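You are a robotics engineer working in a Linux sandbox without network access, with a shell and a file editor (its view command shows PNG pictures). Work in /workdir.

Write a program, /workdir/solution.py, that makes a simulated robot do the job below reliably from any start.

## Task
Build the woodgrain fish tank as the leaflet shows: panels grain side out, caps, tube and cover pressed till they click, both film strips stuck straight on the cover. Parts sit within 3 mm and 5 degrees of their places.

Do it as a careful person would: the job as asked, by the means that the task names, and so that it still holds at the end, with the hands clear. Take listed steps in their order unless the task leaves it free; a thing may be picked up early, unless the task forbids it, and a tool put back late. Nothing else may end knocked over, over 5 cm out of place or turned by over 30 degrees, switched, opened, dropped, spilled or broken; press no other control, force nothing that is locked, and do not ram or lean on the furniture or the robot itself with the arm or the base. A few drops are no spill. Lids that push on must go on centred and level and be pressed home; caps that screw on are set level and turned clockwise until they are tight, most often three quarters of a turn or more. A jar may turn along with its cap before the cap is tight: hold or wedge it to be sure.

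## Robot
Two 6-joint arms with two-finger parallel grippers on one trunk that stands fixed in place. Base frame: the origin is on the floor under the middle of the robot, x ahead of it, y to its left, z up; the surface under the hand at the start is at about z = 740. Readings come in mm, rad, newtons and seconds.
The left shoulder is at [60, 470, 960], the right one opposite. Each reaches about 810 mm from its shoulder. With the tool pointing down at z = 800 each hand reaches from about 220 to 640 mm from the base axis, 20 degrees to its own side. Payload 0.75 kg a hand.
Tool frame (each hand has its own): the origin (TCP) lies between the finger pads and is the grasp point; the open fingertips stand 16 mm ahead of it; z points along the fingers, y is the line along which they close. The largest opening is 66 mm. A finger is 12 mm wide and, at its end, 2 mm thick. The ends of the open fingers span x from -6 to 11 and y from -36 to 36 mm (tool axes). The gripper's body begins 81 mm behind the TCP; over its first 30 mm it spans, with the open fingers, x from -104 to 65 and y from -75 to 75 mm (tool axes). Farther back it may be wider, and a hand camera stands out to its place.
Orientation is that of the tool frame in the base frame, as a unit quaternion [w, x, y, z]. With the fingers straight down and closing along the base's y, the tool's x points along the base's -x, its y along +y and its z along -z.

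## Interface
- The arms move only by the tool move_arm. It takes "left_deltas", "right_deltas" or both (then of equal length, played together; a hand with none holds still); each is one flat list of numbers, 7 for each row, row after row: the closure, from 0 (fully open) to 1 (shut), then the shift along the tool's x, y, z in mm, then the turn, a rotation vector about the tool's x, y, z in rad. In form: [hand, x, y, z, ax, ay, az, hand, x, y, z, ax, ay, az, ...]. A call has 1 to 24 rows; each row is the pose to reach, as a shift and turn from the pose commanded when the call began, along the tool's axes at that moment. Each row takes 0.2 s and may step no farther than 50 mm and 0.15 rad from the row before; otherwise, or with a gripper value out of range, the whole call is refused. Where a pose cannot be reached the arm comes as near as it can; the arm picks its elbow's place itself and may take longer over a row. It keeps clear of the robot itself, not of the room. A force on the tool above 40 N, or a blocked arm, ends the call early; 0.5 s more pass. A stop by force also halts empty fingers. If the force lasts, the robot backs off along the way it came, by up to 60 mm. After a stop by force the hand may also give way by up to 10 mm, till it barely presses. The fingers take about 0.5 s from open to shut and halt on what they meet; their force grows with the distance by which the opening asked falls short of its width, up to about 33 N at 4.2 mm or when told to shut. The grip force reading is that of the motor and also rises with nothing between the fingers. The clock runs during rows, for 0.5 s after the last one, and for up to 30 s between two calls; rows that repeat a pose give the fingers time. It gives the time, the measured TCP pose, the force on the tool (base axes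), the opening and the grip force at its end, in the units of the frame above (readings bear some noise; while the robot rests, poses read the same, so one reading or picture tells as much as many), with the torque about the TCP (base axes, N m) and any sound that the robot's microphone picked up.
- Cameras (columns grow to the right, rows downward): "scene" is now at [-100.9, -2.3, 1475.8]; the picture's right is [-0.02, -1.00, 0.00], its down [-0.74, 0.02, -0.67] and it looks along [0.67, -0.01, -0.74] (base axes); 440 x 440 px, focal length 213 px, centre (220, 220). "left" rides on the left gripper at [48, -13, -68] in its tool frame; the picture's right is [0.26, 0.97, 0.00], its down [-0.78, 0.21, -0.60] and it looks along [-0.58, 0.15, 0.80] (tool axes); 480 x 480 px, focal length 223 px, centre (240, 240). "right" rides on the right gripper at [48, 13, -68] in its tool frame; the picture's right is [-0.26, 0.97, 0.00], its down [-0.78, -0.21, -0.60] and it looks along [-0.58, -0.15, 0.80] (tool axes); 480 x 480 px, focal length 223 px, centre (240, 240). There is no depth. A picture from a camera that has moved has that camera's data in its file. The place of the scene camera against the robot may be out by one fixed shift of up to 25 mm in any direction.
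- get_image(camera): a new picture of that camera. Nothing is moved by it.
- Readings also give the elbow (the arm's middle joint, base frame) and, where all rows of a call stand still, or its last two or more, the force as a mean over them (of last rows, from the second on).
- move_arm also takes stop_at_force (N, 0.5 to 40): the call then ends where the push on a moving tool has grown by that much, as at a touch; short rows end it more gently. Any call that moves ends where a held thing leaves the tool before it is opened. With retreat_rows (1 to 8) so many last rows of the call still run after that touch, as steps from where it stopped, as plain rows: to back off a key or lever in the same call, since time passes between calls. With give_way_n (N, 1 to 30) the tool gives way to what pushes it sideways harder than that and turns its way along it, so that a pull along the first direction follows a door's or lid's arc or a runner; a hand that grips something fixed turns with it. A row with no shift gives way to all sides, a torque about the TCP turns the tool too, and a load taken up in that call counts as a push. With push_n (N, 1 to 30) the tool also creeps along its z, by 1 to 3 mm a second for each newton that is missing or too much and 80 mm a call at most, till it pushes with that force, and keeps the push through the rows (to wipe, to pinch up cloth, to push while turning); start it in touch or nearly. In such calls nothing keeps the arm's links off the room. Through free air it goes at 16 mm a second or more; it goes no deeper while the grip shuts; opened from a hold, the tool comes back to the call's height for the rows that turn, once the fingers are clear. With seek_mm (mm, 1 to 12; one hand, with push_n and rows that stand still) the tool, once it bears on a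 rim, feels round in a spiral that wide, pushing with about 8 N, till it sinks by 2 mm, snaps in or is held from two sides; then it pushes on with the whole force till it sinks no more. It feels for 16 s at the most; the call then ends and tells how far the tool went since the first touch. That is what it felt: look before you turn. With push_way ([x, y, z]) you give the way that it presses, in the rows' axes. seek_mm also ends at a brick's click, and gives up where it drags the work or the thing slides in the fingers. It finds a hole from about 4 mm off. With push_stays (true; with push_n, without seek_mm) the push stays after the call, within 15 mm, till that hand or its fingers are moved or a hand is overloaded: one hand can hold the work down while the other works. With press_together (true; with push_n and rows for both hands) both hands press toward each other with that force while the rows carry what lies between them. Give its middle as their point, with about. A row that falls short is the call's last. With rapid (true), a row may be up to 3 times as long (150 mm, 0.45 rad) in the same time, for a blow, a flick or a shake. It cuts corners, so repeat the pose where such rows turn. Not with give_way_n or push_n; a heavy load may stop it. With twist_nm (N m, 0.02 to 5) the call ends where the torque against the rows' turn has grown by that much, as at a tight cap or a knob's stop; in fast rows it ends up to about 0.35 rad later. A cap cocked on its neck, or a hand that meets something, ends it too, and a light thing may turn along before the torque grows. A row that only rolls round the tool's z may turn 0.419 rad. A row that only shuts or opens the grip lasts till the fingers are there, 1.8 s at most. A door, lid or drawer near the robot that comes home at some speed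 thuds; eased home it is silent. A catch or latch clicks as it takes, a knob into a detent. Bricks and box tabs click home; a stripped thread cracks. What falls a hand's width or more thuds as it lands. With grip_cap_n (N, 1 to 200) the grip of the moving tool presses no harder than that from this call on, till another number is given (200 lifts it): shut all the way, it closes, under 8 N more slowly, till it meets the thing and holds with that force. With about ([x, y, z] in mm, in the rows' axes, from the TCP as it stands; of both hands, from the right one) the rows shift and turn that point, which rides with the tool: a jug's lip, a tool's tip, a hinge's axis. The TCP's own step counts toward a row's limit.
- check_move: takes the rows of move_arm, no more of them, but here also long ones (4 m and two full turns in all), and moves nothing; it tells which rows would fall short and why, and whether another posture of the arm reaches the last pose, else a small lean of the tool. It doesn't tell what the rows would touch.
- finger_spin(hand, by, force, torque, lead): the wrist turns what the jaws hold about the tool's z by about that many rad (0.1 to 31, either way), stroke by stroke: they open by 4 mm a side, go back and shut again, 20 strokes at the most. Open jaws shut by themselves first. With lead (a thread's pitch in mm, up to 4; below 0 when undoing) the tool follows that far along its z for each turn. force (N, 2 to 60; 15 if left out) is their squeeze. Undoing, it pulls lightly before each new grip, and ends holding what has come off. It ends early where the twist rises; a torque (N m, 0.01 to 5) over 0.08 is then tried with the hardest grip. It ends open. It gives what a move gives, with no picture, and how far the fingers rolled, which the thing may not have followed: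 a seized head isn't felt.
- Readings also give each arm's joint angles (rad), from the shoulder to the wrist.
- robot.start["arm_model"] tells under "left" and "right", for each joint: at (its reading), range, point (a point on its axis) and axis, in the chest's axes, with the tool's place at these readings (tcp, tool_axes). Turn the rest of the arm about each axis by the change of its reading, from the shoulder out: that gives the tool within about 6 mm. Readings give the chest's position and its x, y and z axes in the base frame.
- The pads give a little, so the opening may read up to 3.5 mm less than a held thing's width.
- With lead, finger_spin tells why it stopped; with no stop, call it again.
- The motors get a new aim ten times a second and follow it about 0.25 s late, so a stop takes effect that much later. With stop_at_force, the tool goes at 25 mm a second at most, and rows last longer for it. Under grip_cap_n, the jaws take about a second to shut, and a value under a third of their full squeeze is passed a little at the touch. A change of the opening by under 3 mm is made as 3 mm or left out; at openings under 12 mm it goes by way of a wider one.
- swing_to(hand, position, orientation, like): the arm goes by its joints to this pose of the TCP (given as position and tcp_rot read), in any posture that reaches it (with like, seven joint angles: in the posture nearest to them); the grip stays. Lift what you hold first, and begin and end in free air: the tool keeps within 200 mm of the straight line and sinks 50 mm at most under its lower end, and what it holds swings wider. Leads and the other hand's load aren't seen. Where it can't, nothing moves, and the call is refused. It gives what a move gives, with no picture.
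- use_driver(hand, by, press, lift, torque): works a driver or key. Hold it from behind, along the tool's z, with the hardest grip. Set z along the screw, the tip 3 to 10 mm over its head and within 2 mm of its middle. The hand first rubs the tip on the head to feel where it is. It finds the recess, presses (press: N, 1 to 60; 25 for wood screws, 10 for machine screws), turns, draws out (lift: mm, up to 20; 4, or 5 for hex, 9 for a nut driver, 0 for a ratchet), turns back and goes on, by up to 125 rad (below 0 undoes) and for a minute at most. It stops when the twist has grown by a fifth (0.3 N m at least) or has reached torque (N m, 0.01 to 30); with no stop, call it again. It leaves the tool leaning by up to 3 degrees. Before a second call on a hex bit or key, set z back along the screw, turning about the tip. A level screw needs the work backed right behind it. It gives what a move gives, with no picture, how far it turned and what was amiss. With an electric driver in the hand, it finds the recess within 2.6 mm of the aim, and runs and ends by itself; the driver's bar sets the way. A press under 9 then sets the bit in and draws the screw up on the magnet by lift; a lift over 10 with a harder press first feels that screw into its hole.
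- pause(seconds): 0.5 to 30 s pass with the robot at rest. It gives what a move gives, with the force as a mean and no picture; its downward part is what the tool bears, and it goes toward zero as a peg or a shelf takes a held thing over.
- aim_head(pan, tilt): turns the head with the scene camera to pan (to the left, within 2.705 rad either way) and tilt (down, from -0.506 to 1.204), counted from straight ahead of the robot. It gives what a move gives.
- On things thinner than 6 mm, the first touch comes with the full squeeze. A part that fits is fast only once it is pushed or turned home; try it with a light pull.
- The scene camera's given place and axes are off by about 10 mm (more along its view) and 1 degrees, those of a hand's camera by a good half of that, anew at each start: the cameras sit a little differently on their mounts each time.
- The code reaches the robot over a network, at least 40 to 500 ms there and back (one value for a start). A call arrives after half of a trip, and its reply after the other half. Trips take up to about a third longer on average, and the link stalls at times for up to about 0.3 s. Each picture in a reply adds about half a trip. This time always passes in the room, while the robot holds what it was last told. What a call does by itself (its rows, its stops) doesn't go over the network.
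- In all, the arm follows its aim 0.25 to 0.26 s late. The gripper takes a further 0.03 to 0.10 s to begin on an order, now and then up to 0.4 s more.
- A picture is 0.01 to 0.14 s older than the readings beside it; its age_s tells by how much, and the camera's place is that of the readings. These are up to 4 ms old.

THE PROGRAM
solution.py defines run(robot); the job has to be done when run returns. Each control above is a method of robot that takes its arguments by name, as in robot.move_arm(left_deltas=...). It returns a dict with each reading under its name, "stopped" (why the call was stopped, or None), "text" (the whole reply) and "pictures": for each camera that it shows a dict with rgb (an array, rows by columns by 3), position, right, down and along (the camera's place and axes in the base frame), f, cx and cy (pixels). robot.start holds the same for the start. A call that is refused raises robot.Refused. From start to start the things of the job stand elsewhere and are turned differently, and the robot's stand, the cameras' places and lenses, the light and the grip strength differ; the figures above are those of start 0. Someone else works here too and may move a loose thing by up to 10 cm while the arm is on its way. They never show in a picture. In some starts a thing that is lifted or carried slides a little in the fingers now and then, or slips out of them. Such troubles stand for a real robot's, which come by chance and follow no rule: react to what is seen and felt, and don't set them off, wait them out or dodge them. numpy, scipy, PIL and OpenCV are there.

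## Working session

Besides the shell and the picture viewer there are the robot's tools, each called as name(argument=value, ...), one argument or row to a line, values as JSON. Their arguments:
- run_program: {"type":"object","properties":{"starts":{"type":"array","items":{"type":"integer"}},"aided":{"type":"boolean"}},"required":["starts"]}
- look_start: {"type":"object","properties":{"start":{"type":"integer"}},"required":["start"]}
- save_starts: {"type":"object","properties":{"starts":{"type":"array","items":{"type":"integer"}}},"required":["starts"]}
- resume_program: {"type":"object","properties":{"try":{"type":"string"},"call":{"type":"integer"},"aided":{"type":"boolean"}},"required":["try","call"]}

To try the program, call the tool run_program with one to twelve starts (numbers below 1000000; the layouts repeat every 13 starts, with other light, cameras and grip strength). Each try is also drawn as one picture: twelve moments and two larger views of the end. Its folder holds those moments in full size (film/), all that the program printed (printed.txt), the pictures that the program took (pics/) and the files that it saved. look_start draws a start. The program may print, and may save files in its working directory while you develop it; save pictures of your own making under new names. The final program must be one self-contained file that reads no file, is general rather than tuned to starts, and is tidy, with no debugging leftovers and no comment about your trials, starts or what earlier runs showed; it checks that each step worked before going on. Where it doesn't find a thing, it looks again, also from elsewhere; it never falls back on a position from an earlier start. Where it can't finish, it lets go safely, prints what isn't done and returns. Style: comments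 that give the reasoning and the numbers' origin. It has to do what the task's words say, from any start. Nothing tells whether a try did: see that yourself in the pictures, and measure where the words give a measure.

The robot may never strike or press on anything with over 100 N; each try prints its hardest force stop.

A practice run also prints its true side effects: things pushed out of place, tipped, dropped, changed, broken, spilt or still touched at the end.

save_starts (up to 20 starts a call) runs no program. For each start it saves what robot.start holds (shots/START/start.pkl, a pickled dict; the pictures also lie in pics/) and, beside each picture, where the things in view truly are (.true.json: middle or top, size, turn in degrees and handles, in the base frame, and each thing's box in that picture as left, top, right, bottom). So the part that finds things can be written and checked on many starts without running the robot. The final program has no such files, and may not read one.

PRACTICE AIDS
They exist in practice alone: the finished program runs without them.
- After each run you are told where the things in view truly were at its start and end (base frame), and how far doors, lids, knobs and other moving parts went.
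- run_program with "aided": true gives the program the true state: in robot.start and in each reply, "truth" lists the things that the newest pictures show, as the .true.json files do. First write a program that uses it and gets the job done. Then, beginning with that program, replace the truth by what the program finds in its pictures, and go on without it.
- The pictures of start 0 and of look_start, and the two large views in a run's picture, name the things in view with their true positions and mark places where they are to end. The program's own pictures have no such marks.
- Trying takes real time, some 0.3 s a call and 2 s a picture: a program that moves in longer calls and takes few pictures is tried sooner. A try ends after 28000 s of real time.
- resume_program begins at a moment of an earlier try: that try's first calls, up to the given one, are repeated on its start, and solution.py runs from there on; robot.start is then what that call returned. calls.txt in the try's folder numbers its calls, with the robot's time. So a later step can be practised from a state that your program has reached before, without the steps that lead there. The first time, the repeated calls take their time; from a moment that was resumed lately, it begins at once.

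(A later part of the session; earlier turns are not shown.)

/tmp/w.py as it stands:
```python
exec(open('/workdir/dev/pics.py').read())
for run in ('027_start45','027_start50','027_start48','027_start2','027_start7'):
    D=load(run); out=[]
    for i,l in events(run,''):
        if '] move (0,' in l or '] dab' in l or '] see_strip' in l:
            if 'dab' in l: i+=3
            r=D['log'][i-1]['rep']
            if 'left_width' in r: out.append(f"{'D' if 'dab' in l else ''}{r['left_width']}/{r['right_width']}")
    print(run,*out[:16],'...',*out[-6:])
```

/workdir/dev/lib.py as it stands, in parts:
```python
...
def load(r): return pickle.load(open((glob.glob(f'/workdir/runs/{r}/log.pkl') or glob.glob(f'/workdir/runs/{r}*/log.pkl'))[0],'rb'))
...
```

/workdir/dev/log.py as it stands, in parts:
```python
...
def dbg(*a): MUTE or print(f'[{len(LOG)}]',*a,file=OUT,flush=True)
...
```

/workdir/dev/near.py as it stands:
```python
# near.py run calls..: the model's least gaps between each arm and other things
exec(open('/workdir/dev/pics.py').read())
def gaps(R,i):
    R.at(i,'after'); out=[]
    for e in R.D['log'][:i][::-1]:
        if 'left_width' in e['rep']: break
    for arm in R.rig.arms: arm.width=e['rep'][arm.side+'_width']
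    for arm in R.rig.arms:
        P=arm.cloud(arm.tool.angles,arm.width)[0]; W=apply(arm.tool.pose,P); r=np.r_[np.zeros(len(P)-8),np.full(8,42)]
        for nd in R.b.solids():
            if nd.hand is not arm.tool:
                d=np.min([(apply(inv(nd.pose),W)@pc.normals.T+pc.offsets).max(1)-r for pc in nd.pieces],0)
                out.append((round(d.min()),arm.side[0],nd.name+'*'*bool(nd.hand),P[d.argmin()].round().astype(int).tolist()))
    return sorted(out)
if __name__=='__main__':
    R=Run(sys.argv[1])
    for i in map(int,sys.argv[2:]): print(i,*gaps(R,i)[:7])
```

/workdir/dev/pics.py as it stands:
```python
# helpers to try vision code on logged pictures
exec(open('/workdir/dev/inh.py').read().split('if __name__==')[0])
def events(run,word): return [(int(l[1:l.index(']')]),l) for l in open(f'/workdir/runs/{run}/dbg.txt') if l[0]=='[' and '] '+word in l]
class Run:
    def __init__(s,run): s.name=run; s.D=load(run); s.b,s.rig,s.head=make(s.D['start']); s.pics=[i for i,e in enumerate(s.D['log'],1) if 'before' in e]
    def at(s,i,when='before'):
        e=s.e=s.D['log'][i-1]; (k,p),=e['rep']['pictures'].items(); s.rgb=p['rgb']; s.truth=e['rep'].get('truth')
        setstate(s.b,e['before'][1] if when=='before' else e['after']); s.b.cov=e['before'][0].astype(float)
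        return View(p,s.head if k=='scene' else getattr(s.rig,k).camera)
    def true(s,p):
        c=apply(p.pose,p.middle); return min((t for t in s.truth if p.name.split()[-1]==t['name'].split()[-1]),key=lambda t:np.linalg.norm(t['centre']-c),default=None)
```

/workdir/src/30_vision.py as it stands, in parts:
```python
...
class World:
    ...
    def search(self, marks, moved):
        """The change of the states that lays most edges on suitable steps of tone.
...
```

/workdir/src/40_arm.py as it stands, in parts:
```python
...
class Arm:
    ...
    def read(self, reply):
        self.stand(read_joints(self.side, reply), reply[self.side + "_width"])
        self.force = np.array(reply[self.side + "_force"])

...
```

```bash
cd /workdir; cat src/60_skills.py; cat dev/ed.py; cat dev/log.py
```

```text
# ----------------------------------------------------------------------------
# Looking and getting about
# ----------------------------------------------------------------------------

# Postures of the left hand from which its camera overlooks its half of the table, high above
# all things: x, y, z, then heading, tilt and roll in degrees. The right hand mirrors them.
# They differ in every joint, so the same pictures calibrate the arm.
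LOOKOUTS = ((480, 250, 990, -100, -10, 10), (420, 120, 980, -60, 10, 20), (300, 120, 970, -20, 0, -30),
            (300, 330, 1000, -10, 0, 0), (540, 190, 1000, -10, 10, -10), (500, 380, 1000, 0, 0, -25))


class Scout:
    """Keeps the bench's model true to what the cameras show."""

    def __init__(self, robot):
        self.robot, self.bench = robot, Bench()
        self.rig = Rig(robot, self.bench)
        scene = robot.start["pictures"]["scene"]
        pose = shift(*scene["position"])
        pose[:3, :3] = Rotation.from_matrix(np.transpose([scene["right"], scene["down"], scene["along"]])).as_matrix()
        self.head = Node(self.bench, "scene", None, pose)
        self.head.doubt([15, 15, 20, 1, 1, 1])
        self.lenses = {arm: View(robot.start["pictures"][arm.side], arm.camera) for arm in self.rig.arms}

    def picture(self, camera):
        return View(self.robot.get_image(camera=camera.name)["pictures"][camera.name], camera)

    def room(self, arm):
        return Room(standing(self.bench) + carried(self.bench, self.rig.other(arm)))

    def travel(self, arm, angles):
        require(np.isfinite(arm.strain(angles)), "out of reach")
        if np.abs(angles - arm.tool.angles).max() < 0.03:
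            return
        path = clear_path(arm, angles, self.room(arm), 22) or clear_path(arm, angles, self.room(arm), 10)
        require(path, "no clear way")
        require(self.rig.follow({arm: path}, 150 if arm.held else 210), "stopped on the way")
        if arm.held:
            arm.held.unsettle(1)

    def travel_to_look(self, arm, angles, opening=OPEN):
        """Where there is room, the hand then opens wide, as its fingers would hide half of the picture."""
        if self.room(arm).admits_arm(arm, angles, OPEN, 3):
            opening = OPEN
        self.rig.grip({arm: min(arm.opening, opening)})
        self.travel(arm, angles)
        self.rig.grip({arm: opening})

    def stand_aside(self, arm):
        """Takes an arm out of the other's way."""
        self.travel(arm, np.r_[0.1, PARK[1:3], arm.tool.angles[3:] if arm.held else PARK[3:]])
        if arm.adrift:
            self.rig.swing(arm, arm.aim)

    def make_way_for(self, arm):
        other = self.rig.other(arm)
        try:
            self.stand_aside(other)
        except Trouble:
            self.stand_aside(arm)
            self.stand_aside(other)

    def look(self, camera):
        """Updates the filter from a new picture. A part that isn't where it was expected is
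        sought nearby, and failing that counts as lost."""
        bench, view = self.bench, self.picture(camera)
        bodies = [finger for arm in self.rig.arms for finger in arm.fingers] + bench.bodies()
        saved = bench.save()
        supports = bench.fit(view, bodies)
        seen = {part: tally(supports[body] for body in part.group) for part in bench.parts if part.found and not part.seated}
        strays = [part for part, (share, count) in seen.items() if share < 0.5 and count * (1 - share) > 7 + part.radius / 6]
        if strays:
            bench.restore(saved)
            supports = bench.fit(view, [body for body in bodies if not any(map(body.rides_on, strays))])
        for part in strays:
            share, count = seen[part]
            # Poor light may explain half of the edges missing; whether a hand still has it, the fingers tell.
            part.mark(self.seek_nearby(part, view, count) or share > 0.33 or bool(part.hand))
        view.supports = bench.support(view, bodies) if strays else supports
        return view

    def seek_nearby(self, part, view, expected):
        """Tells whether the view shows the part a little way off, and if so puts it there."""
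        bench, saved = self.bench, self.bench.save()
        fingers = [finger for arm in self.rig.arms if arm.held is part for finger in arm.fingers]
        for mm in (4,) if part.hand else (2, 12):
            part.unsettle(mm)
            if part.hand:
                part.hand.loosen(1)
            elif not part.stands:
                part.doubt([0, 0, 0, 0, 5, 0])  # a panel may have flopped over in its slot
            supports = bench.fit(view, part.group + fingers)
            share, count = tally(supports[body] for body in part.group)
            if share > 0.7 and count > expected / 2:
                part.unsettle(mm / 2)  # one picture may mislead
                return True
            bench.restore(saved)
        return False

    def inspect(self, part, arm):
        """Finds a part anew in close views from three sides; one view can't tell how a cap lies."""
        focus, ways, sights = apply(part.pose, part.middle), [], []

        def way(angles):
            return unit(apply(arm.pose_at(angles), arm.camera.local[:3, 3]) - focus)

        open_view = Room(standing(self.bench, part))
        options = [q for q in itertools.islice(viewpoints(arm, self.room(arm), focus, 170 + part.radius), 30)
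                   if open_view.admits(shift(*focus), np.outer(np.arange(15, 130, 5), way(q)), 4)]
        require(options, "no place to look from")
        for _ in range(3):
            angles = min(options, key=lambda q: max((way(q) @ other for other in ways), default=-way(q)[2]))
            ways.append(way(angles))
            self.travel_to_look(arm, angles)
            part.mark(False)
            sights.append(Sight(self.bench, self.look(arm.camera)))
        find(part, sights)
        part.inspected = True

    def lookout(self, arm, index):
        x, y, z, heading, tilt, roll = LOOKOUTS[index] * np.array([1, SIDE[arm.side]] * 3)
        return inverse(arm.side, shift(x, y, z) @ turn(2, heading * DEG) @ turn(1, np.pi - tilt * DEG) @ turn(2, roll * DEG))

    def get_bearings(self):
        """Finds the board, and each hand camera's place against it, from scratch."""
        bench = self.bench
        for arm in self.rig.arms:
            self.rig.swing(arm, PARK)
        view = self.picture(self.head)
        find_board(bench, view)
        require(bench.fit(view, bench.bodies())[bench.board][0] > 0.5, "the board isn't in sight")
        sights = [Sight(bench, view)]
        for part in (bench.leaflet, bench.plinth):
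            find(part, sights)
        for arm in self.rig.arms:
            for index in range(len(LOOKOUTS)):
                self.travel(arm, self.lookout(arm, index))
                view, saved = self.picture(arm.camera), bench.save()
                bench.fit(view, arm.fingers)
                shares = [share for share, count in bench.fit(view, bench.bodies()).values() if count > 15]
                if len(shares) > 2 and np.mean(shares) > 0.78:
                    break
                bench.restore(saved)
            else:
                raise Trouble(f"the {arm.side} camera's pictures don't match the scene")
            sights.append(Sight(bench, view))
        self.search(sights, 4)
        return True

    def search(self, sights=(), at_least=1):
        """Looks from one lookout after another till all parts are found."""
        bench, arms = self.bench, [arm for arm in self.rig.arms if not arm.held]
        order = range(1 if sights else 0, len(LOOKOUTS))
        if not sights:
            for arm in self.rig.arms:
                self.stand_aside(arm)
            sights = [Sight(bench, self.look(self.head))]
        for batch in (order[:at_least + 1], order[at_least + 1:]):
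            for arm in arms if batch else ():
                for index in batch:
                    self.travel_to_look(arm, self.lookout(arm, index))
                    sights.append(Sight(bench, self.look(arm.camera)))
                self.stand_aside(arm)
            for sight in sights:
                sight.predict(bench)
            for part in bench.parts:
                if not part.found and not part.seated:
                    find(part, sights)
            if all(part.found for part in bench.parts):
                bench.complete_sights = bench.complete_sights or sights
                break
        else:
            bench.complete_sights = []  # what was taken for clutter in them may have been the part on the move
        for part in bench.parts:
            part.sought = True

    def take_stock(self, *needed):
        """Searches for what is needed and lost. Anything else that is lost may lie in the way, and is searched for once."""
        if any(not part.found and (part in needed or not part.sought) for part in self.bench.parts):
            self.search()


def sub(f,a,b):
    f=f if '/' in f else __import__('glob').glob(f'/workdir/src/{f}*')[0]
    s=open(f).read(); assert s.count(a)==1,(f,a,s.count(a)); open(f,'w').write(s.replace(a,b))
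def between(f,a,b,new):
    """replaces from the start of a up to (not including) b; b=None: to the end"""
    f=f if '/' in f else __import__('glob').glob(f'/workdir/src/{f}*')[0]
    s=open(f).read(); assert s.count(a)==1,(f,a,s.count(a)); i=s.index(a); j=len(s) if b is None else s.index(b,i+1); open(f,'w').write(s[:i]+new+s[j:])
# ---- development only ----
import pickle, time, traceback, sys
np.set_printoptions(precision=1, suppress=True, linewidth=200)
LOG=[]; OUT=open('dbg.txt','w')
MUTE=[]
def dbg(*a): MUTE or print(f'[{len(LOG)}]',*a,file=OUT,flush=True)
def s6(T): return untwist(T)*[1,1,1,1/DEG,1/DEG,1/DEG]
class Spy:
    def __init__(s,r): s.r=r; s.start=r.start; s.Refused=r.Refused; s.truth=r.start.get('truth'); s.t=0
    def __getattr__(s,n):
        def f(**kw):
            t=time.time(); rep=getattr(s.r,n)(**kw); s.t+=time.time()-t
            if rep.get('truth'): s.truth=rep['truth']
            LOG.append(dict(name=n,kw=kw,rep=dict(rep)))
            extra=[l for l in rep['text'].split('\n') if l and not l.startswith(('clock','left_','right_','chest','head pan','left joints','right joints','stops so far','stopped'))]
            if n!='get_image' and (extra or rep.get('stopped')): dbg('  >>',rep.get('stopped'),'|',' / '.join(extra)[:300])
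            return rep
        return f
def note(**kw): LOG[-1].update(kw)
def snapshot(w): return [(w.nodes.index(n.parent) if n.parent else None,n.local.copy(),getattr(n,'joints',None),n.found) for n in w.nodes]
_fit=World.fit
def fit(w,view,bodies,*a,**k):
    e=view.entry if view.hands is None else None
    if e is not None and 'before' not in e: e['before']=(w.cov.astype(np.float32),snapshot(w))
    s=_fit(w,view,bodies,*a,**k)
    if e is not None: e['after']=snapshot(w)
    return s
World.fit=fit
_vi=View.__init__
def vi(v,*a): _vi(v,*a); v.entry=LOG[-1] if LOG and LOG[-1]['name']=='get_image' else None
View.__init__=vi
_look=Scout.look
def look(s,camera,*a,**k):
    v=_look(s,camera,*a,**k); v.entry['after']=snapshot(s.bench); sh,n=tally(v.supports.values())
    dbg(f'  look {camera.name[0]} {sh:.2f}/{n:.0f}',*[f"{b.name}{'*' if b.hand else ''}{'' if b.found else '(LOST)'} {x[0]:.2f}/{x[1]:.0f}" for b,x in v.supports.items() if (x[1]>7 and x[0]<.7) or not b.found or (b.hand and b.name!='finger')])
    return v
Scout.look=look
def traced(cls,name,fmt=None):
    f=getattr(cls,name) if cls else globals()[name]
    def g(*a,**k):
        if not fmt: dbg(name,*[getattr(x,'name',None) or x.side for x in a if isinstance(x,(Node,Arm))]); return f(*a,**k)
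        t=time.time(); r=f(*a,**k); dbg(name,fmt(r,*a),f'{time.time()-t:.0f}s' if time.time()-t>2 else ''); return r
    setattr(cls,name,g) if cls else globals().__setitem__(name,g)
traced(None,'find',lambda r,p,s:f'{p.name} {p.found} {s6(p.local).round()}')
traced(None,'plan_route',lambda r,p,*a:p.name+' '+' + '.join(f'{l.arm.side} {l.cost:.1f} at {l.grasp.pose[:3,3].round()} dir {l.grasp.pose[:3,2]} to {l.goal[:3,3].round()}' for l in r or []))
for _n in ('search','pick','slide','hand_over','set_down','insert','press_home','put_aside','inspect'): traced(Builder,_n)
traced(None,'height',lambda r,p,s:f'{r:.1f} at {s6(inv(s.host.pose@s.pose)@p.pose)} +-{uncertainty(p,s.host,p.world.cov):.1f}')
traced(Builder,'push',lambda r,s,a,f,*m:f'{f} tip {apply(a.tool.pose,TIP)} force {a.force}')
traced(Finisher,'see_strip',lambda r,h,s,*a:f'{r} {min((s6(inv(p)@s.local) for p in FILM_PLACES.values()),key=np.linalg.norm)}')
traced(Ends,'__init__',lambda r,e,*a:list(e.ways.values()))
traced(Ends,'move',lambda r,e,f,s,*a:f'{s[-1]} {s6(inv(f[-1])@e.between())} {e.rig.left.force} {e.rig.right.force} {[(*map(int,t["centre"]),t["tilt"]) for t in e.rig.robot.truth or [] if "strip" in t["name"]]}')
traced(Finisher,'dab'); traced(Finisher,'take_back')
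_ins=Builder.insert
def ins(s,a,seat): p=a.held; _ins(s,a,seat); dbg('SEATED',s6(inv(seat.host.pose@seat.pose)@p.pose))
Builder.insert=ins
_cm=Rig.command
def cm(s,tracks,**k): r=_cm(s,tracks,**k); note(aims={a.side:(a.aim,a.tool.joints) for a in tracks}); return r
Rig.command=cm
traced(Builder,'clasp',lambda r,s,a,p,g:f'{r} width {a.width} off {s6(p.local@g.pose)}')
_bs=Builder.best_station
def bs(s,e):
    MUTE.append(1)
    try: return _bs(s,e)
    finally: MUTE.pop()
Builder.best_station=bs
traced(Builder,'best_station',lambda r,s,e:f'{s6(inv(s.bench.board.pose)@s.bench.plinth.pose)[[0,1,5]]} -> {None if r is None else s6(inv(s.bench.board.pose)@r)[[0,1,5]]}')
traced(Builder,'shift_plinth',lambda r,s,e:f'{s6(inv(s.bench.board.pose)@s.bench.plinth.pose)[[0,1,5]]}')
_tr=Trouble.__init__
def tr(s,*a): _tr(s,*a); dbg('TROUBLE',*a)
Trouble.__init__=tr
def checkpoint(h,**more):
    w=h.bench; ix=lambda n: None if n is None else w.nodes.index(n)
    pickle.dump(dict(start=h.first,cov=w.cov,snap=snapshot(w),seated=[p.seated for p in w.parts],more=more,
        arms=[(a.aim,a.opening,ix(a.held),a.grasp and tuple(a.grasp),a.friction.state,a.friction.cov) for a in h.rig.arms]),open(f'ck{len(LOG)}.pkl','wb')); dbg('checkpoint')
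def builder(robot,cls=None):
    """a new one, or after resume_program the one of the checkpoint named in dev/resume.txt"""
    cls=cls or Builder
    if robot.start['clock']==0: h=cls(robot); h.first=dict(robot.start); h.more={}; return h
    import glob
    now=robot.start
    Cs={f:pickle.load(open('/workdir/runs/'+f,'rb')) for f in open('/workdir/dev/resume.txt').read().split()[::-1]}
    f=min(Cs,key=lambda f:max(np.abs(q-read_joints(s,now)).max() for s,q in zip(SIDE,[x[2] for x in Cs[f]['snap'] if x[2] is not None]))); C=Cs[f]
    robot.start=C['start']; h=cls(robot); h.first=C['start']; w=h.bench; w.cov=C['cov']; h.more=C['more']
    LOG.extend(dict(name='old',rep={}) for _ in range(int(f.split('ck')[-1][:-4])))
    for n,(par,loc,q,found) in zip(w.nodes,C['snap']):
        n.parent=None if par is None else w.nodes[par]; n.local=loc; n.found=found
        if q is not None: n.joints=q; n.weights=n.basis(q)
    for p,s in zip(w.parts,C['seated']): p.seated=s
    for a,(a.aim,a.opening,held,g,a.friction.state,a.friction.cov) in zip(h.rig.arms,C['arms']): a.held=None if held is None else w.nodes[held]; a.grasp=g and Grasp(*g)
    h.rig.take(now); return h
def spied(f):
    def run(robot):
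        r=Spy(robot); t=time.time()
        try: f(r)
        except Exception: print(traceback.format_exc()[-120:]); dbg(traceback.format_exc())
        finally:
            pickle.dump(dict(start=dict(r.start),log=LOG),open('log.pkl','wb'))
            print('calls',len(LOG),'pics',sum(l['name']=='get_image' for l in LOG),'real',round(time.time()-t),'in calls',round(r.t))
    return run
```

```bash
cd /workdir; cat src/55_plan.py; cat dev/w.py; cat exp/full.py
```

```text
# ----------------------------------------------------------------------------
# Planning: clear ways, good viewpoints, and which hand takes a part how.
# ----------------------------------------------------------------------------

class Room:
    """All that stands in a hand's way, as (piece, pose) pairs. A plan once made is checked
    with less `care`, so that a millimetre's correction doesn't overthrow it."""

    def __init__(self, placed, care=1.0):
        self.care = care
        corners = [apply(T, piece.points) for piece, T in placed]
        self.low, self.high = np.array([c.min(0) for c in corners]), np.array([c.max(0) for c in corners])
        self.planes = [np.c_[piece.normals, piece.offsets] @ inv(T) for piece, T in placed]

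    def admits(self, pose, points, margins):
        points = apply(pose, points)
        margins = np.broadcast_to(margins, len(points))
        low, high = points - margins[:, None], points + margins[:, None]
        for k in np.flatnonzero(((self.low < high.max(0)) & (self.high > low.min(0))).all(1)):
            near = ((self.low[k] < high) & (self.high[k] > low)).all(1)
            if ((points[near] @ self.planes[k][:, :3].T + self.planes[k][:, 3]).max(1) < margins[near]).any():
                return False
        return True

    def admits_arm(self, arm, angles, opening, extra=0.0):
        points, margins = arm.cloud(angles, opening)
        return np.isfinite(arm.strain(angles)) and self.admits(arm.pose_at(angles), points, self.care * margins + extra)

    def crowds(self, arm, angles, opening):
        """Whether the hand has less than 2.5 times the room that it needs."""
        points, margins = arm.cloud(angles, opening)
        return not self.admits(arm.pose_at(angles), points, margins + 1.5 * np.minimum(margins, 6))


def standing(bench, without=None):
    """The pieces of all that no hand carries."""
    return [(piece, pose) for body in bench.solids() if not body.hand and not body.rides_on(without)
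            for pose in [body.pose] for piece in body.pieces]


def carried(bench, arm):
    return [(piece, body.pose) for body in bench.solids() if body.hand is arm.tool for piece in body.pieces]


def clear_path(arm, goal, room, spare):
    """The shortest of a few paths up, over and down, by the joints, that keeps clear; else a detour.

    The margin grows to `spare` with the distance from the ends, as the arm cuts corners on its way."""
    def lifts(q):
        tucked = np.where([0, 1, 1, 0, 0, 0], PARK, q)
        straight = [arm.eased(arm.solve(shift(-z / 5, 0, z) @ arm.pose_at(q))) for z in (25, 80, 140) if arm.held]
        return [q, *straight, q - [0, 0.1, 0, 0, 0, 0], q - [0, 0.25, 0, 0, 0, 0], (q + tucked) / 2, tucked]

    def length(corners):
        """A load is also kept low, as it would tumble if it slipped out high up."""
        top = max(arm.pose_at(q)[2, 3] for q in corners) if arm.held else 0
        return np.linalg.norm(np.diff(corners, axis=0) * [1, 1, 0.6, 0.3, 0.3, 0.2], axis=1).sum() + top / 150

    def passes(q, margin):
        points, margins = arm.cloud(q, arm.width)
        pose = arm.pose_at(q)
        return room.admits(pose, points, margins + margin) and (
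            not arm.held or room.admits(pose @ arm.held.local, arm.held.skin, margin))

    def detours(q):
        options = q + arm.tool.world.random.normal(size=(40, 6)) * 0.25 - [0.1, 0.1, 0, 0, 0, 0]
        return itertools.islice((q for q in options if np.isfinite(arm.strain(q)) and passes(q, spare)), 12)

    def candidates():
        yield from sorted(([start, a, b, goal] for a in lifts(start) for b in lifts(goal)), key=length)
        yield from ([start, a, lifts(a)[-1], lifts(goal)[-1], goal] for a in detours(start))
        yield from ([start, lifts(start)[-1], lifts(b)[-1], b, goal] for b in detours(goal))

    start = arm.tool.angles
    for corners in candidates():
        fine = np.vstack([np.linspace(a, b, 8) for a, b in zip(corners, corners[1:])])
        places = np.r_[0, np.cumsum(strides(arm.side, fine))]
        ticks = np.linspace(0, places[-1], int(places[-1] / 15) + 2)[1:]
        path = resample(fine, places, ticks)
        margins = np.minimum(0.2 * np.minimum(ticks, places[-1] - ticks), spare)
        if all(passes(path[i], margins[i]) for i in np.argsort(-margins)[:-1]):
            return list(path)
    return None


def uncertainty(part, other, cov):
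    """How unsure the part's place on another thing is, in mm, in the worst direction at its ends."""
    ends = apply(part.pose, [part.skin.min(0), part.skin.max(0)])
    gain = part.gain() - other.gain()
    G = np.vstack([gain[:3] + np.cross(gain[3:].T, end).T for end in ends])
    return np.sqrt(np.linalg.eigvalsh(G @ cov @ G.T)[-1] / 2)


def viewpoints(arm, room, focus, farthest):
    """Joint angles, drawn at random, at which the arm's camera has a point in view."""
    count = 4000
    draw = functools.partial(arm.tool.world.random.uniform, size=count)
    poses = np.tile(np.eye(4), (count, 1, 1))
    poses[:, :3, :3] = Rotation.from_euler("ZYX", np.c_[draw(-3.2, 3.2), draw(2.2, 3.6), draw(-0.7, 0.7)]).as_matrix()
    # The fingers leave the upper half of the picture free.
    spots = unit(np.c_[draw(-0.3, 0.3), draw(-0.6, 0), np.ones(count)]) * draw(130, farthest)[:, None]
    poses[:, :3, 3] = focus - np.einsum("nij,nj->ni", poses[:, :3, :3], apply(arm.camera.local, spots))
    options = arm.solve(poses)
    return (q for q in options[arm.strain(options) < 1] if room.admits_arm(arm, q, OPEN, 25))


def best_viewpoint(arm, options, part, other, lens):
    """The joint angles at which the arm's camera tells most about where the part is on the other thing."""
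    bench = part.world

    def doubt_left(angles):
        saved, joints, width = bench.save(), arm.tool.joints, arm.width
        arm.stand(arm.reading_for(angles), OPEN)
        # The picture has to show both, not lean on what is thought to be known of either.
        for body in (part, bench.plinth):
            body.doubt([3, 3, 2, 0.5, 0.5, 1])
        marks = bench.marks(lens, [body for body in bench.bodies() if body is part or body.rides_on(bench.plinth)])
        H = marks.slopes()[marks.sure] / 1.2
        left = uncertainty(part, other, np.linalg.solve(np.eye(len(bench.cov)) + bench.cov @ (H.T @ H), bench.cov))
        arm.stand(joints, width)
        bench.restore(saved)
        return left

    return min(options, key=doubt_left)


def way_out(arm, part, pose, grasp, room):
    """Shifts that take the hand, with or without the part, from a grasp into free air:
    straight up or, for a small part under something, out from under it first."""
    tool = pose @ grasp.pose
    if not (part.stands or room.admits_arm(arm, arm.solve(tool), grasp.width)):
        return None  # open fingers may straddle a peg that they meet once they are shut on a panel
    back = -30 * unit(tool[:3, 2] * [1, 1, 0]) + 2 * EZ
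    for shifts in [[part.rise * EZ]] + [[back, back + part.rise * EZ]] * int(part.small):
        steps = [shift(*s) for a, b in zip([2 * EZ * bool(part.hand)] + shifts, shifts) for s in np.linspace(a, b, 4)]
        if (all(room.admits_arm(arm, arm.solve(step @ tool), grasp.opening + 2 * room.care) for step in steps)
                and not (part.small and not all(room.admits(step @ pose, part.middle[None], 7) for step in steps[1:]))):
            return shifts
    return None


class Holds:
    """The ways to hold a part at some poses, with their costs. Reach is worked out for all
    at once; whether there is room for the hand, only for those that come into question."""

    def __init__(self, part, hands, poses, room):
        self.part, self.hands, self.poses, self.room, self.extras = part, hands, poses, room, {}
        self.strains = np.tile([grasp.penalty / 2 for _, grasp in hands], (len(poses), 1))
        for arm in {arm for arm, _ in hands}:
            own = [k for k, hand in enumerate(hands) if hand[0] is arm]
            tools = np.array(poses)[:, None] @ np.array([hands[k][1].pose for k in own])
            self.strains[:, own] += np.maximum(*(arm.strain(arm.solve(shift(z=z) @ tools)) for z in (0, part.rise)))
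        self.costs = self.strains.copy()

    def confirm(self, i, k):
        """Looks into the room round a hold. Tells whether its cost stands."""
        (arm, grasp), pose, part = self.hands[k], self.poses[i], self.part
        key = arm, (pose @ grasp.pose).round(2).tobytes()
        if key not in self.extras:
            opening = grasp.opening if part.stands else grasp.width
            crowded = not part.small and self.room.crowds(arm, arm.solve(pose @ grasp.pose), opening)
            self.extras[key] = 1.5 * crowded if way_out(arm, part, pose, grasp, self.room) else np.inf
        cost, self.costs[i, k] = self.costs[i, k], self.strains[i, k] + self.extras[key]
        return cost == self.costs[i, k]


# One hand's carrying of a part to a pose.
Leg = collections.namedtuple("Leg", "cost arm grasp start goal")


def overhang(grasp):
    """How far out toward the part's +y end the palm stands."""
    return grasp.pose[1, 3] - 100 * grasp.pose[1, 2]


def legs(starts, goals, end=0):
    """The possible legs between two sets of holds, the cheapest first. With an `end`
    (1 or -1), only those that leave the other end of the part free."""
    unused = np.array([np.inf if end * overhang(grasp) < -25 else 0.0 for _, grasp in starts.hands])
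    while True:
        costs = starts.costs.min(0) + goals.costs.min(0) + unused
        k = costs.argmin()
        i, j = starts.costs[:, k].argmin(), goals.costs[:, k].argmin()
        if np.isinf(costs[k]):
            return
        if starts.confirm(i, k) and goals.confirm(j, k):
            unused[k] = np.inf
            yield Leg(costs[k], *starts.hands[k], starts.poses[i], goals.poses[j])


def free_spots(part, room):
    """Places on the board, with room round them, where a part can be set down to be gripped anew."""
    for x, y in itertools.product(range(-120, 121, 40), range(-360, 361, 40)):
        spot = part.world.board.pose @ shift(x, y, -part.skin[:, 2].min())
        if not part.small:
            poses = [spot @ pose for pose in turned(np.eye(4), 0, 360, 30)]
            yield from ([pose] for pose in poses if room.admits(pose @ shift(z=9), part.skin, 8))
        elif abs(y) < 210 and room.admits(spot, [[0, 0, 23]], 22):
            if part.hand or part.pose[2, 2] < 0.5:
                yield from ([spot @ rest] for rest in part.rests[1:])
            yield [spot @ pose for pose in turned(np.eye(4), 0, 360, 15)]


def meeting_spots():
    """Poses in the air between the arms at which one hand may pass a part to the other."""
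    for y, yaw, roll in itertools.product((-80, 80), range(0, 360, 30), (0, -45, 45)):
        yield [shift(380, y, 950) @ turn(2, yaw * DEG) @ turn(1, roll * DEG)]


def hands_pass(first, second, rise):
    """Whether the taking hand can come in beside the giving one, and that one then draw back."""
    def angles(leg, back):
        return leg.arm.solve(first.goal @ leg.grasp.pose @ shift(z=-back))

    return np.isfinite(first.arm.strain(angles(first, rise))) and all(
        Room(first.arm.pieces(angles(first, a), first.grasp.opening)).admits_arm(second.arm, angles(second, b), 40, 20)
        for a, b in ((0, 0), (0, rise), (rise, 0)))


def plan_route(part, goals, arms, regrip=None, last_hands=None):
    """The best single leg from where the part is to one of the goals; or the best
    two, with a `regrip` between them that is either "on the board" or "in the air"."""
    room, any_hands = Room(standing(part.world, part), 0.3 if part.hand else 1), list(itertools.product(arms, part.grasps))
    first_hands = [(arm, arm.grasp._replace(pose=inv(part.local))) for arm in arms if arm.held is part] or any_hands
    here = Holds(part, first_hands, [part.pose], room)
    if part.hand:
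        here.costs[:], here.confirm = 0, lambda i, k: True
    if not regrip:
        return list(itertools.islice(legs(here, Holds(part, first_hands, goals, room)), 1))

    there, routes, rests = Holds(part, last_hands or any_hands, goals, room), [], regrip == "on the board"
    spots, ends, tries = (free_spots(part, room), [0], 1) if rests else (meeting_spots(), [1, -1], 18 if part.hand else 6)
    for spot, end in itertools.product(spots, ends):
        seconds = list(itertools.islice(legs(Holds(part, there.hands, spot[:1], room), there, end), tries))
        firsts = itertools.islice(legs(here, Holds(part, first_hands, spot, room), -end), tries) if seconds else []
        routes += [[a, b] for a in firsts for b in seconds
                   if rests or (a.arm is not b.arm and hands_pass(a, b, part.rise))]
    return min(routes, key=lambda route: route[0].cost + route[1].cost, default=None)


def plan_pass(panel, arms):
    """The two legs by which a panel gets to the other hand. That one keeps its palm well out over an end,
    so that there is room to pass it back. Given the choice, each hand takes the end that it needs at the
    short panels' seats: with the grain toward the robot, that is the end on the other hand's side."""
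    hands = [(arm, grasp) for arm in arms for grasp in panel.grasps
             if abs(overhang(grasp)) > 78 and (panel.hand or overhang(grasp) * SIDE[arm.side] < 0)]
    return plan_route(panel, sum(meeting_spots(), []), arms, "in the air", hands)


# a dry worker in the state after a logged picture
exec(open('/workdir/dev/near.py').read().split("if __name__")[0])
def worker(run,i,now=None):
    R=Run(run); R.at(max(p for p in R.pics if p<=i),'after'); h=Worker.__new__(Worker); h.bench,h.rig,h.head,h.R=R.b,R.rig,R.head,R
    h.lenses={a:View(R.D['start']['pictures'][a.side],a.camera) for a in R.rig.arms}
    e=next(e for e in R.D['log'][:now or i][::-1] if 'left_width' in e['rep'])
    for a in R.rig.arms:
        a.read(e['rep']); a.aim=a.tool.joints
        for p in R.b.parts:
            if p.parent is a.tool: a.held=p; a.grasp=min(p.grasps,key=lambda g:np.abs(g.pose-inv(p.local)).sum())
    for p in R.b.parts: p.seated=p is not R.b.plinth and p.rides_on(R.b.plinth)
    return h
def why(h,arm,q,opening=None):
    P,M=arm.cloud(q,opening or arm.width); W=apply(arm.pose_at(q),P); out=[]
    for nd in h.bench.solids():
        if nd.hand is not arm.tool:
            f=lambda W:np.min([(apply(inv(nd.pose),W)@pc.normals.T+pc.offsets).max(1) for pc in nd.pieces],0)
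            d=f(W)-M; out.append((round(d.min(),1),nd.name,P[d.argmin()].round().astype(int).tolist()))
            if arm.held: out.append((round(f(apply(arm.pose_at(q)@arm.held.local,arm.held.skin)).min(),1),nd.name,'held'))
    return [(float(a),b,c) for a,b,c in sorted(out,key=lambda o:o[0])[:3]]
# the whole job, with a checkpoint before each step; after a resume it skips the steps done
_W,_persist=Worker,Worker.persist
def persist(s,step,*a):
    s.count=getattr(s,'count',-1)+1
    if not s.more.get('count',0)<=s.count<=globals().get('LAST',99): return
    if s.count: checkpoint(s,count=s.count)
    dbg('=====',s.count,step.__name__,a[0][0].name if a and isinstance(a[0],list) else '',f'clock {LOG[-1]["rep"].get("clock") if LOG else 0}')
    _persist(s,step,*a)
Worker.persist=persist
def Worker(robot): return builder(robot,_W)
```

```bash
cd /workdir; grep -n "won't click" runs/043_start162/dbg.txt | head; python3 - <<'E'
import re
L=open('/workdir/runs/043_start162/dbg.txt').read().split('\n')
i=next(k for k,l in enumerate(L) if "won't click" in l)
print('\n'.join(l[:170] for l in L[i-52:i+16]))
E
```

```text
197:[253] TROUBLE the cap won't click
[195]   look r 0.98/259 short panel* 1.00/20
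[195] height 0.2 at [-0.9 -0.4  0.2 -0.   0.4 -0.2] +-1.0 
[196] push 0.15 tip [506.4  87.8 784.8] force [ 0.5 -0.3 -1.1] 3s
[199]   look r 0.97/312 finger* 0.70/23
[199] SEATED [-0.2 -0.1 -0.1  0.1  0.2  0.1]
[199] checkpoint
[199] ===== 6 advance cap clock None
[199] plan_route cap  
[199] plan_route cap  
[199] plan_route cap  
[199] plan_route cap left 1.6 at [-0.  1. 20.] dir [ 0.2 -0.6 -0.8] to [591.  83. 799.] 
[199] pick cap left
[203]   look l 0.93/245
[207] clasp True width 14.2 off [ 1.7  0.  -0.3 -0.   0.4 -0. ] 
[209]   look l 0.91/226 tube 0.56/16 cap* 0.77/31
[209] plan_route cap left 0.4 at [ 0. -0. 21.] dir [ 0.2 -0.6 -0.8] to [592.  84. 799.] 
[209] insert left
[211]   look l 0.98/290 cap* 0.29/7
[213]   look r 0.98/520 finger* 0.67/9 cap* 1.00/4
[215]   look l 0.98/304 cap* 0.74/19
[216]   look r 0.96/499 finger* 0.54/13 cap* 1.00/4
[218]   look r 0.96/490 finger* 0.67/12 short panel 0.62/29 cap* 1.00/3
[218] height 8.5 at [-1.  -0.2  8.4 -0.2 -0.   0.3] +-1.2 
[219] push 4 tip [592.4  84.1 813.7] force [ 2.3 -2.7  5.7] 6s
[220] push 6 tip [592.1  84.1 813.7] force [0.6 1.5 6.5] 2s
[220] height 3.1 at [-0.5  2.2  3.   0.8  0.1  0.2] +-1.2 
[221]   look r 0.97/477 short panel 0.63/27 cap* 1.00/1
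[221] height 3.1 at [-1.1  1.1  3.   0.9  0.1  0.1] +-1.4 
[222] push 3 tip [591.9  84.2 813.9] force [-0.2  2.5  4.5] 3s
[223] push 8 tip [591.9  84.2 813.7] force [ 4.6 -2.9  9. ] 2s
[224] push 12 tip [591.9  84.2 813.6] force [ 4.3 -3.4 12.4] 2s
[225] push 16 tip [591.8  84.3 813.5] force [ 1.6 -1.2 14.5] 
[226] push 20 tip [591.7  84.3 813.2] force [ 4.5 -1.9 16.6] 2s
[227] push 24 tip [591.6  84.6 813. ] force [ 6.9 -5.  19.5] 2s
[228]   look r 0.97/486 cap* 1.00/2
[228] height 2.9 at [-1.   1.   2.7  1.3  0.4  0.1] +-1.5 
[229] push 0.15 tip [591.5  84.8 813. ] force [-1.5  2.8  0.9] 3s
[232]   look r 0.99/505
[232] SEATED [ 0.1  0.   0.7  0.   0.1 -0. ]
[232] press_home cap
[236]   look l 0.99/420
[242] push 3 tip [586.6  86.7 823.3] force [-0.5 -0.1  5.5] 
[243] push 8 tip [586.6  86.7 823. ] force [-1.9  0.8 10.2] 
[244] push 12 tip [585.   87.2 821.8] force [-0.8  0.4 12. ] 
[245] push 16 tip [585.3  87.  821.6] force [ 2.3 -0.5 19.7] 
[246] push 20 tip [585.1  87.1 821.5] force [ 1.8 -1.4 22.3] 
[247] push 24 tip [585.1  87.1 821.4] force [-0.1 -1.1 22.9] 
[248] push 28 tip [584.9  87.4 821.3] force [ 3.6 -3.  26.9] 
[249] push 32 tip [584.9  87.3 821.2] force [ 6.7 -5.4 31.2] 
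[250] push 36 tip [584.7  87.5 821. ] force [ 5.5 -6.1 34.3] 
[251] push 0.15 tip [586.   87.1 824.5] force [-8.4  6.2  0.7] 
[253]   look l 0.98/268
[253] TROUBLE the cap won't click
[254] plan_route cap left 0.7 at [ 0.  0. 20.] dir [-0.1 -0.5 -0.9] to [591.  85. 799.] 
[254] pick cap left
[257]   look l 0.94/381
[262] clasp True width 14.8 off [-0.   0.   0.6  0.  -0.3  0. ] 
[264]   look l 0.80/361 plinth 0.38/100 cap* 0.77/30
[264] plan_route cap left 0.3 at [-0. -0. 20.] dir [-0.1 -0.5 -0.9] to [590.  86. 805.] 
[264] insert left
[266]   look l 0.70/375 plinth 0.23/99 long panel 0.60/50 cap* 0.70/20
[268]   look r 0.91/306 plinth 0.53/38 cap* 1.00/2
[269]   >> stopped in row 6 (left hand): the arm was blocked; the commanded pose is now the measured one | 
[269] TROUBLE stopped on the way
[270]   >> stopped in row 5 (left hand): the arm was blocked; the commanded pose is now the measured one | 
[271] plan_route cap left 0.3 at [ 0. -0. 20.] dir [-0.1 -0.5 -0.9] to [592.  93. 818.] 
[271] insert left
[272]   >> stopped in row 5 (left hand): the arm was blocked; the commanded pose is now the measured one | 
```

```bash
cd /workdir; python3 - <<'E'
import pickle
D=pickle.load(open('runs/043_start162/log.pkl','rb'))
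for e in D['log'][200:260]:
    if e['name']=='get_image':
        print(e['rep'].keys()); print(e['rep']['text'][:600]); break
E
```

```text
dict_keys(['stopped', 'text', 'taken', 'truth', 'pictures'])
taken
```

```bash
cd /workdir; python3 - <<'E'
import glob,re,collections
C=collections.Counter(); ex=collections.defaultdict(list)
for f in sorted(glob.glob('runs/0[34]*/dbg.txt')):
    L=open(f).read().split('\n')
    for i,l in enumerate(L):
        if '>>' in l and 'snap' in l:
            nxt=re.sub(r'^\[\d+\]\s*','',L[i+1]).split()[:2]
            prv=re.sub(r'^\[\d+\]\s*','',L[i-1]).split()[:2]
            n=int(re.match(r'\[(\d+)\]',l)[1]); m=int(re.match(r'\[(\d+)\]',L[i+1])[1])
            key=(prv[0] if prv[0]!='push' else ' '.join(prv), ' '.join(nxt) if nxt[0]=='push' else nxt[0], m-n)
            C[key]+=1; ex[key].append(f'{f[5:-8]}:{n}')
for k,v in sorted(C.items(),key=lambda kv:-kv[1]): print(v,k,ex[k][:2])
E
```

```text
105 ('push 12', 'push 16', 0) ['032_start55:253', '032_start56:337']
93 ('push 16', 'push 20', 0) ['032_start56:217', '032_start56:261']
77 ('push 8', 'push 12', 0) ['032_start56:491', '032_start57:530']
53 ('push 20', 'push 24', 0) ['032_start58:303', '032_start59:274']
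32 ('push 3', 'push 8', 0) ['032_start60:247', '032_start63:246']
9 ('height', 'push 0.15', 0) ['033_start61:268', '034_start57:457']
7 ('height', 'push 3', 0) ['034_start86:248', '035_start102:444']
5 ('push 4', 'push 6', 0) ['032_start60:497', '034_start57:578']
3 ('push 28', 'push 32', 0) ['032_start55:404', '033_start73:356']
3 ('push 24', 'push 28', 0) ['032_start63:471', '035_start93:413']
2 ('height', 'push 4', 0) ['033_start62:252', '035_start102:471']
2 ('push 6', 'push 4', 0) ['034_start79:475', '043_start161:484']
2 ('push 0.15', 'look', 2) ['035_start99:212', '035_start99:273']
2 ('push 32', 'push 36', 0) ['042_start151:266', '043_start165:247']
1 ('3', 'push 24', 0) ['030_start53:383']
1 ('push 32', 'push 0.15', 0) ['032_start65:279']
1 ('height', 'push 3', 1) ['034_start79:447']
1 ('look', 'look', 1) ['034_start86:447']
1 ('look', 'look', 2) ['042_start155:527']
```

```bash
cd /workdir; python3 - <<'E'
import pickle,glob
D=pickle.load(open('runs/043_start162/log.pkl','rb'))
for i in range(214,268):
    e=D['log'][i]; r=e['rep']
    caps=[t for t in r.get('truth') or [] if 'cap' in t['name'] and t['centre'][0]>570 and 60<t['centre'][1]<110]
    if e['name']=='get_image' or i in range(218,230): print(i+1,e['name'],r.get('clock'),[(t['centre'],t.get('tilt')) for t in caps][:1])
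print(D['log'][226]['rep']['text'])
E
```

```text
215 get_image None [([594.0, 81.0, 819.0], 1)]
216 get_image None [([594.0, 81.0, 820.0], 1)]
218 get_image None [([596.0, 81.0, 814.0], 2)]
219 move_arm 577.3 [([594.0, 82.0, 808.0], 1)]
220 move_arm 578.6 [([594.0, 82.0, 808.0], 1)]
221 get_image None [([594.0, 82.0, 808.0], 1)]
222 move_arm 580.6 [([594.0, 82.0, 808.0], 1)]
223 move_arm 581.9 [([594.0, 82.0, 808.0], 1)]
224 move_arm 583.2 [([594.0, 82.0, 808.0], 1)]
225 move_arm 584.6 [([594.0, 83.0, 808.0], 1)]
226 move_arm 585.9 [([594.0, 83.0, 808.0], 1)]
227 move_arm 587.2 [([594.0, 83.0, 808.0], 1)]
228 get_image None [([594.0, 83.0, 807.0], 1)]
229 move_arm 589.4 [([593.0, 83.0, 807.0], 0)]
230 move_arm 590.9 [([593.0, 83.0, 807.0], 0)]
232 get_image None [([593.0, 83.0, 807.0], 0)]
236 get_image None [([593.0, 83.0, 807.0], 0)]
253 get_image None [([594.0, 83.0, 807.0], 0)]
257 get_image None [([594.0, 83.0, 807.0], 0)]
264 get_image None [([587.0, 87.0, 819.0], 2)]
266 get_image None [([589.0, 82.0, 834.0], 5)]
268 get_image None [([589.0, 82.0, 837.0], 5)]
clock: 587.2
left_position: [590.8, 86.9, 819.8]
left_tcp_rot: [0.307, -0.015, 0.951, -0.038]
left_force: [6.9, -5.0, 19.5]
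left_mean force: [6.6, -4.53, 19.31]
left_ft_torque: [-0.05, -0.18, -0.02]
left_width: 14.2
left_gripper_force: 32.8
left_joint angles: [0.73, 0.932, 0.0, 1.011, -0.534, 0.738, 1.077]
left_elbow: [266.0, 286.1, 1091.0]
right_position: [501.4, -72.5, 924.9]
right_tcp_rot: [0.18, -0.224, 0.901, 0.324]
right_force: [-0.1, -0.6, 1.0]
right_mean force: [-0.49, -0.6, 0.34]
right_ft_torque: [0.06, 0.03, 0.0]
right_width: 65.8
right_gripper_force: 0.0
right_joint angles: [0.578, 0.55, 0.0, 1.414, 0.77, 0.721, -0.387]
right_elbow: [234.1, -356.9, 1185.1]
left joints allow a turn about the tool's z of: [4.014, -1.92]
chest position: [-0.2, -0.2, 960.1]
chest axes: [[1.0, 0.0, 0.0003], [0.0, 1.0, 0.0001], [-0.0003, -0.0001, 1.0]]
head pan, tilt: [-0.12, 0.918]
```

```bash
cd /workdir; grep -h "best_station" runs/04[0-3]*/dbg.txt | awk '{print $NF}' | grep s$ | tr -d s | sort -n | tr '\n' ' '; echo; grep -n "best_station\|TROUBLE" runs/043_start166/dbg.txt | cut -c1-140 | tail -22; cat runs/043_start166/printed.txt | tail -5; ls -la runs/043_start166 | head -20; grep -h "[0-9]\{3\}s$" runs/04[0-3]*/dbg.txt | awk '{print $2, $NF}' | sort | uniq | tr '\n' ';'
```

```text
2 3 4 4 4 4 4 5 5 5 5 5 5 6 6 8 10 11 11 11 13 13 14 14 18 20 21 21 24 25 26 26 26 26 28 28 29 34 34 35 37 37 37 42 45 45 46 47 48 50 62 65 67 68 70 76 85 90 94 97 107 107 109 113 113 114 116 116 127 128 135 137 143 144 149 163 177 183 183 189 194 195 201 204 215 219 224 225 232 232 244 250 253 275 275 291 294 297 311 314 330 333 341 400 432 455 459 462 636 
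24:[29] best_station [55.2  0.2 -0. ] -> [ 32. -12.   0.] 37s
42:[64] TROUBLE stopped on the way
108:[165] best_station [ 28.7 -13.2   1. ] -> None 636s
109:[165] TROUBLE no hand can take it there
110:[168] best_station [ 28.7 -13.2   1. ] -> None 432s
111:[168] TROUBLE no hand can take it there
112:[168] best_station [ 28.7 -13.2   1. ] -> None 459s
113:[168] TROUBLE no hand can take it there
114:[168] best_station [ 28.7 -13.2   1. ] -> None 462s
115:[168] TROUBLE no hand can take it there
116:[168] best_station [ 28.7 -13.2   1. ] -> None 455s
117:[168] TROUBLE no hand can take it there
118:[168] best_station [ 28.7 -13.2   1. ] -> None 400s
119:[168] TROUBLE no hand can take it there
120:[168] TROUBLE no hand can take it there
Gave up: no hand can take it there. Not done: the right panel, the left panel, the back left cap, the back right cap, the front left cap, the front right cap, making room for the film, the tank, the hood, the tube, the cover, laying the film strip on the top, pressing the film strip on the top, laying the film strip on the slope, pressing the film strip on the slope.
calls 168 pics 50 real 3664 in calls 390
total 61300
drwxr-xr-x   4 agent agent     4096 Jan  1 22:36 .
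drwxr-xr-x 178 agent agent     4096 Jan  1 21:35 ..
drwxr-xr-x   2 agent agent    12288 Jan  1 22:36 .link
-rw-r--r--   1 agent agent  2472167 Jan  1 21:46 ck122.pkl
-rw-r--r--   1 agent agent  2472174 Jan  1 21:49 ck165.pkl
-rw-r--r--   1 agent agent  2472174 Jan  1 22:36 ck168.pkl
-rw-r--r--   1 agent agent  2471785 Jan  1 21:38 ck29.pkl
-rw-r--r--   1 agent agent  2472173 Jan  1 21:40 ck55.pkl
-rw-r--r--   1 agent agent     5800 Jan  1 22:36 dbg.txt
-rw-r--r--   1 agent agent 50220864 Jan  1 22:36 log.pkl
drwxr-xr-x   2 agent agent     4096 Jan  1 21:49 pics
-rw-r--r--   1 agent agent      411 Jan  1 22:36 printed.txt
-rw-r--r--   1 agent agent   140186 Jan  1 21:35 solution.py
best_station 107s;best_station 109s;best_station 113s;best_station 114s;best_station 116s;best_station 127s;best_station 128s;best_station 135s;best_station 137s;best_station 143s;best_station 144s;best_station 149s;best_station 163s;best_station 177s;best_station 183s;best_station 189s;best_station 194s;best_station 195s;best_station 201s;best_station 204s;best_station 215s;best_station 219s;best_station 224s;best_station 225s;best_station 232s;best_station 244s;best_station 250s;best_station 253s;best_station 275s;best_station 291s;best_station 294s;best_station 297s;best_station 311s;best_station 314s;best_station 330s;best_station 333s;best_station 341s;best_station 400s;best_station 432s;best_station 455s;best_station 459s;best_station 462s;best_station 636s;find 105s;find 116s;find 128s;
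```

```bash
cd /workdir; python3 - <<'E'
import glob,re,itertools,numpy as np
grid=np.array(list(itertools.product(range(-16,65,8),range(-60,85,12),np.arange(-12,13,4)*np.pi/180))); w=np.array([1,.6,120])/15
costs=np.linalg.norm(grid*w,axis=1); out=[]
for f in sorted(glob.glob('runs/03[6-9]*/dbg.txt')+glob.glob('runs/04*/dbg.txt')):
    for l in open(f):
        m=re.search(r'best_station \[(.*?)\] -> \[(.*?)\] *(\d*)',l)
        if m:
            a,b=np.array(m[1].split(),float),np.array(m[2].split(),float)
            if np.abs(a-b).max()<.2: out.append((-1,int(m[3] or 0),f[5:-8],b.tolist())); continue
            c=np.linalg.norm((b-[32,-12,0])*[1,1,np.pi/180]*w); out.append((int((costs<c-1e-3).sum()),int(m[3] or 0),f[5:-8],b.tolist()))
print(len(out)); print(sorted(o[0] for o in out))
for o in sorted(out,key=lambda o:-o[1])[:14]: print(o)
E
```

```text
232
[-1, -1, -1, -1, -1, -1, -1, -1, -1, -1, -1, -1, -1, -1, -1, -1, -1, -1, -1, -1, -1, -1, -1, -1, -1, -1, -1, -1, -1, -1, -1, -1, -1, -1, -1, -1, -1, -1, -1, -1, -1, -1, -1, -1, -1, -1, -1, -1, -1, -1, -1, -1, -1, -1, -1, -1, -1, -1, -1, -1, -1, -1, -1, -1, -1, -1, -1, -1, -1, -1, -1, -1, -1, -1, -1, -1, -1, -1, -1, -1, -1, -1, -1, -1, -1, -1, -1, -1, -1, -1, -1, -1, -1, -1, -1, -1, -1, -1, -1, -1, -1, -1, -1, -1, -1, -1, -1, -1, -1, -1, -1, -1, -1, -1, -1, -1, -1, -1, -1, -1, -1, -1, -1, -1, -1, -1, -1, -1, -1, -1, -1, -1, -1, -1, -1, -1, -1, -1, -1, -1, -1, -1, -1, -1, -1, -1, -1, -1, -1, -1, -1, -1, -1, -1, -1, -1, -1, -1, -1, -1, -1, -1, -1, -1, -1, -1, -1, -1, -1, -1, -1, 0, 0, 0, 0, 0, 0, 0, 0, 0, 0, 0, 0, 0, 0, 0, 0, 0, 0, 0, 0, 0, 0, 0, 0, 0, 0, 0, 0, 0, 0, 0, 0, 0, 0, 0, 0, 0, 3, 3, 3, 3, 5, 5, 5, 7, 7, 7, 11, 11, 11, 11, 11, 19, 19, 19, 19, 19, 31, 35, 35, 53]
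(19, 341, '043_start157', [24.0, -24.0, 4.0])
(-1, 330, '038_start121', [37.0, -5.5, 3.0])
(11, 330, '043_start162', [32.0, -24.0, -4.0])
(-1, 321, '038_start121', [37.0, -5.5, 3.0])
(-1, 315, '038_start121', [37.0, -5.5, 3.0])
(3, 314, '043_start164', [24.0, -12.0, 0.0])
(35, 286, '037_start116', [32.0, -36.0, -4.0])
(7, 285, '037_start112', [24.0, -24.0, 0.0])
(19, 274, '037_start105', [24.0, -24.0, 4.0])
(11, 258, '037_start110', [32.0, -24.0, -4.0])
(-1, 257, '038_start121', [37.0, -5.5, 3.0])
(-1, 253, '040_start124', [36.5, -9.5, 2.6])
(5, 246, '037_start107', [32.0, -12.0, -4.0])
(-1, 244, '040_start124', [36.5, -9.5, 2.6])
```

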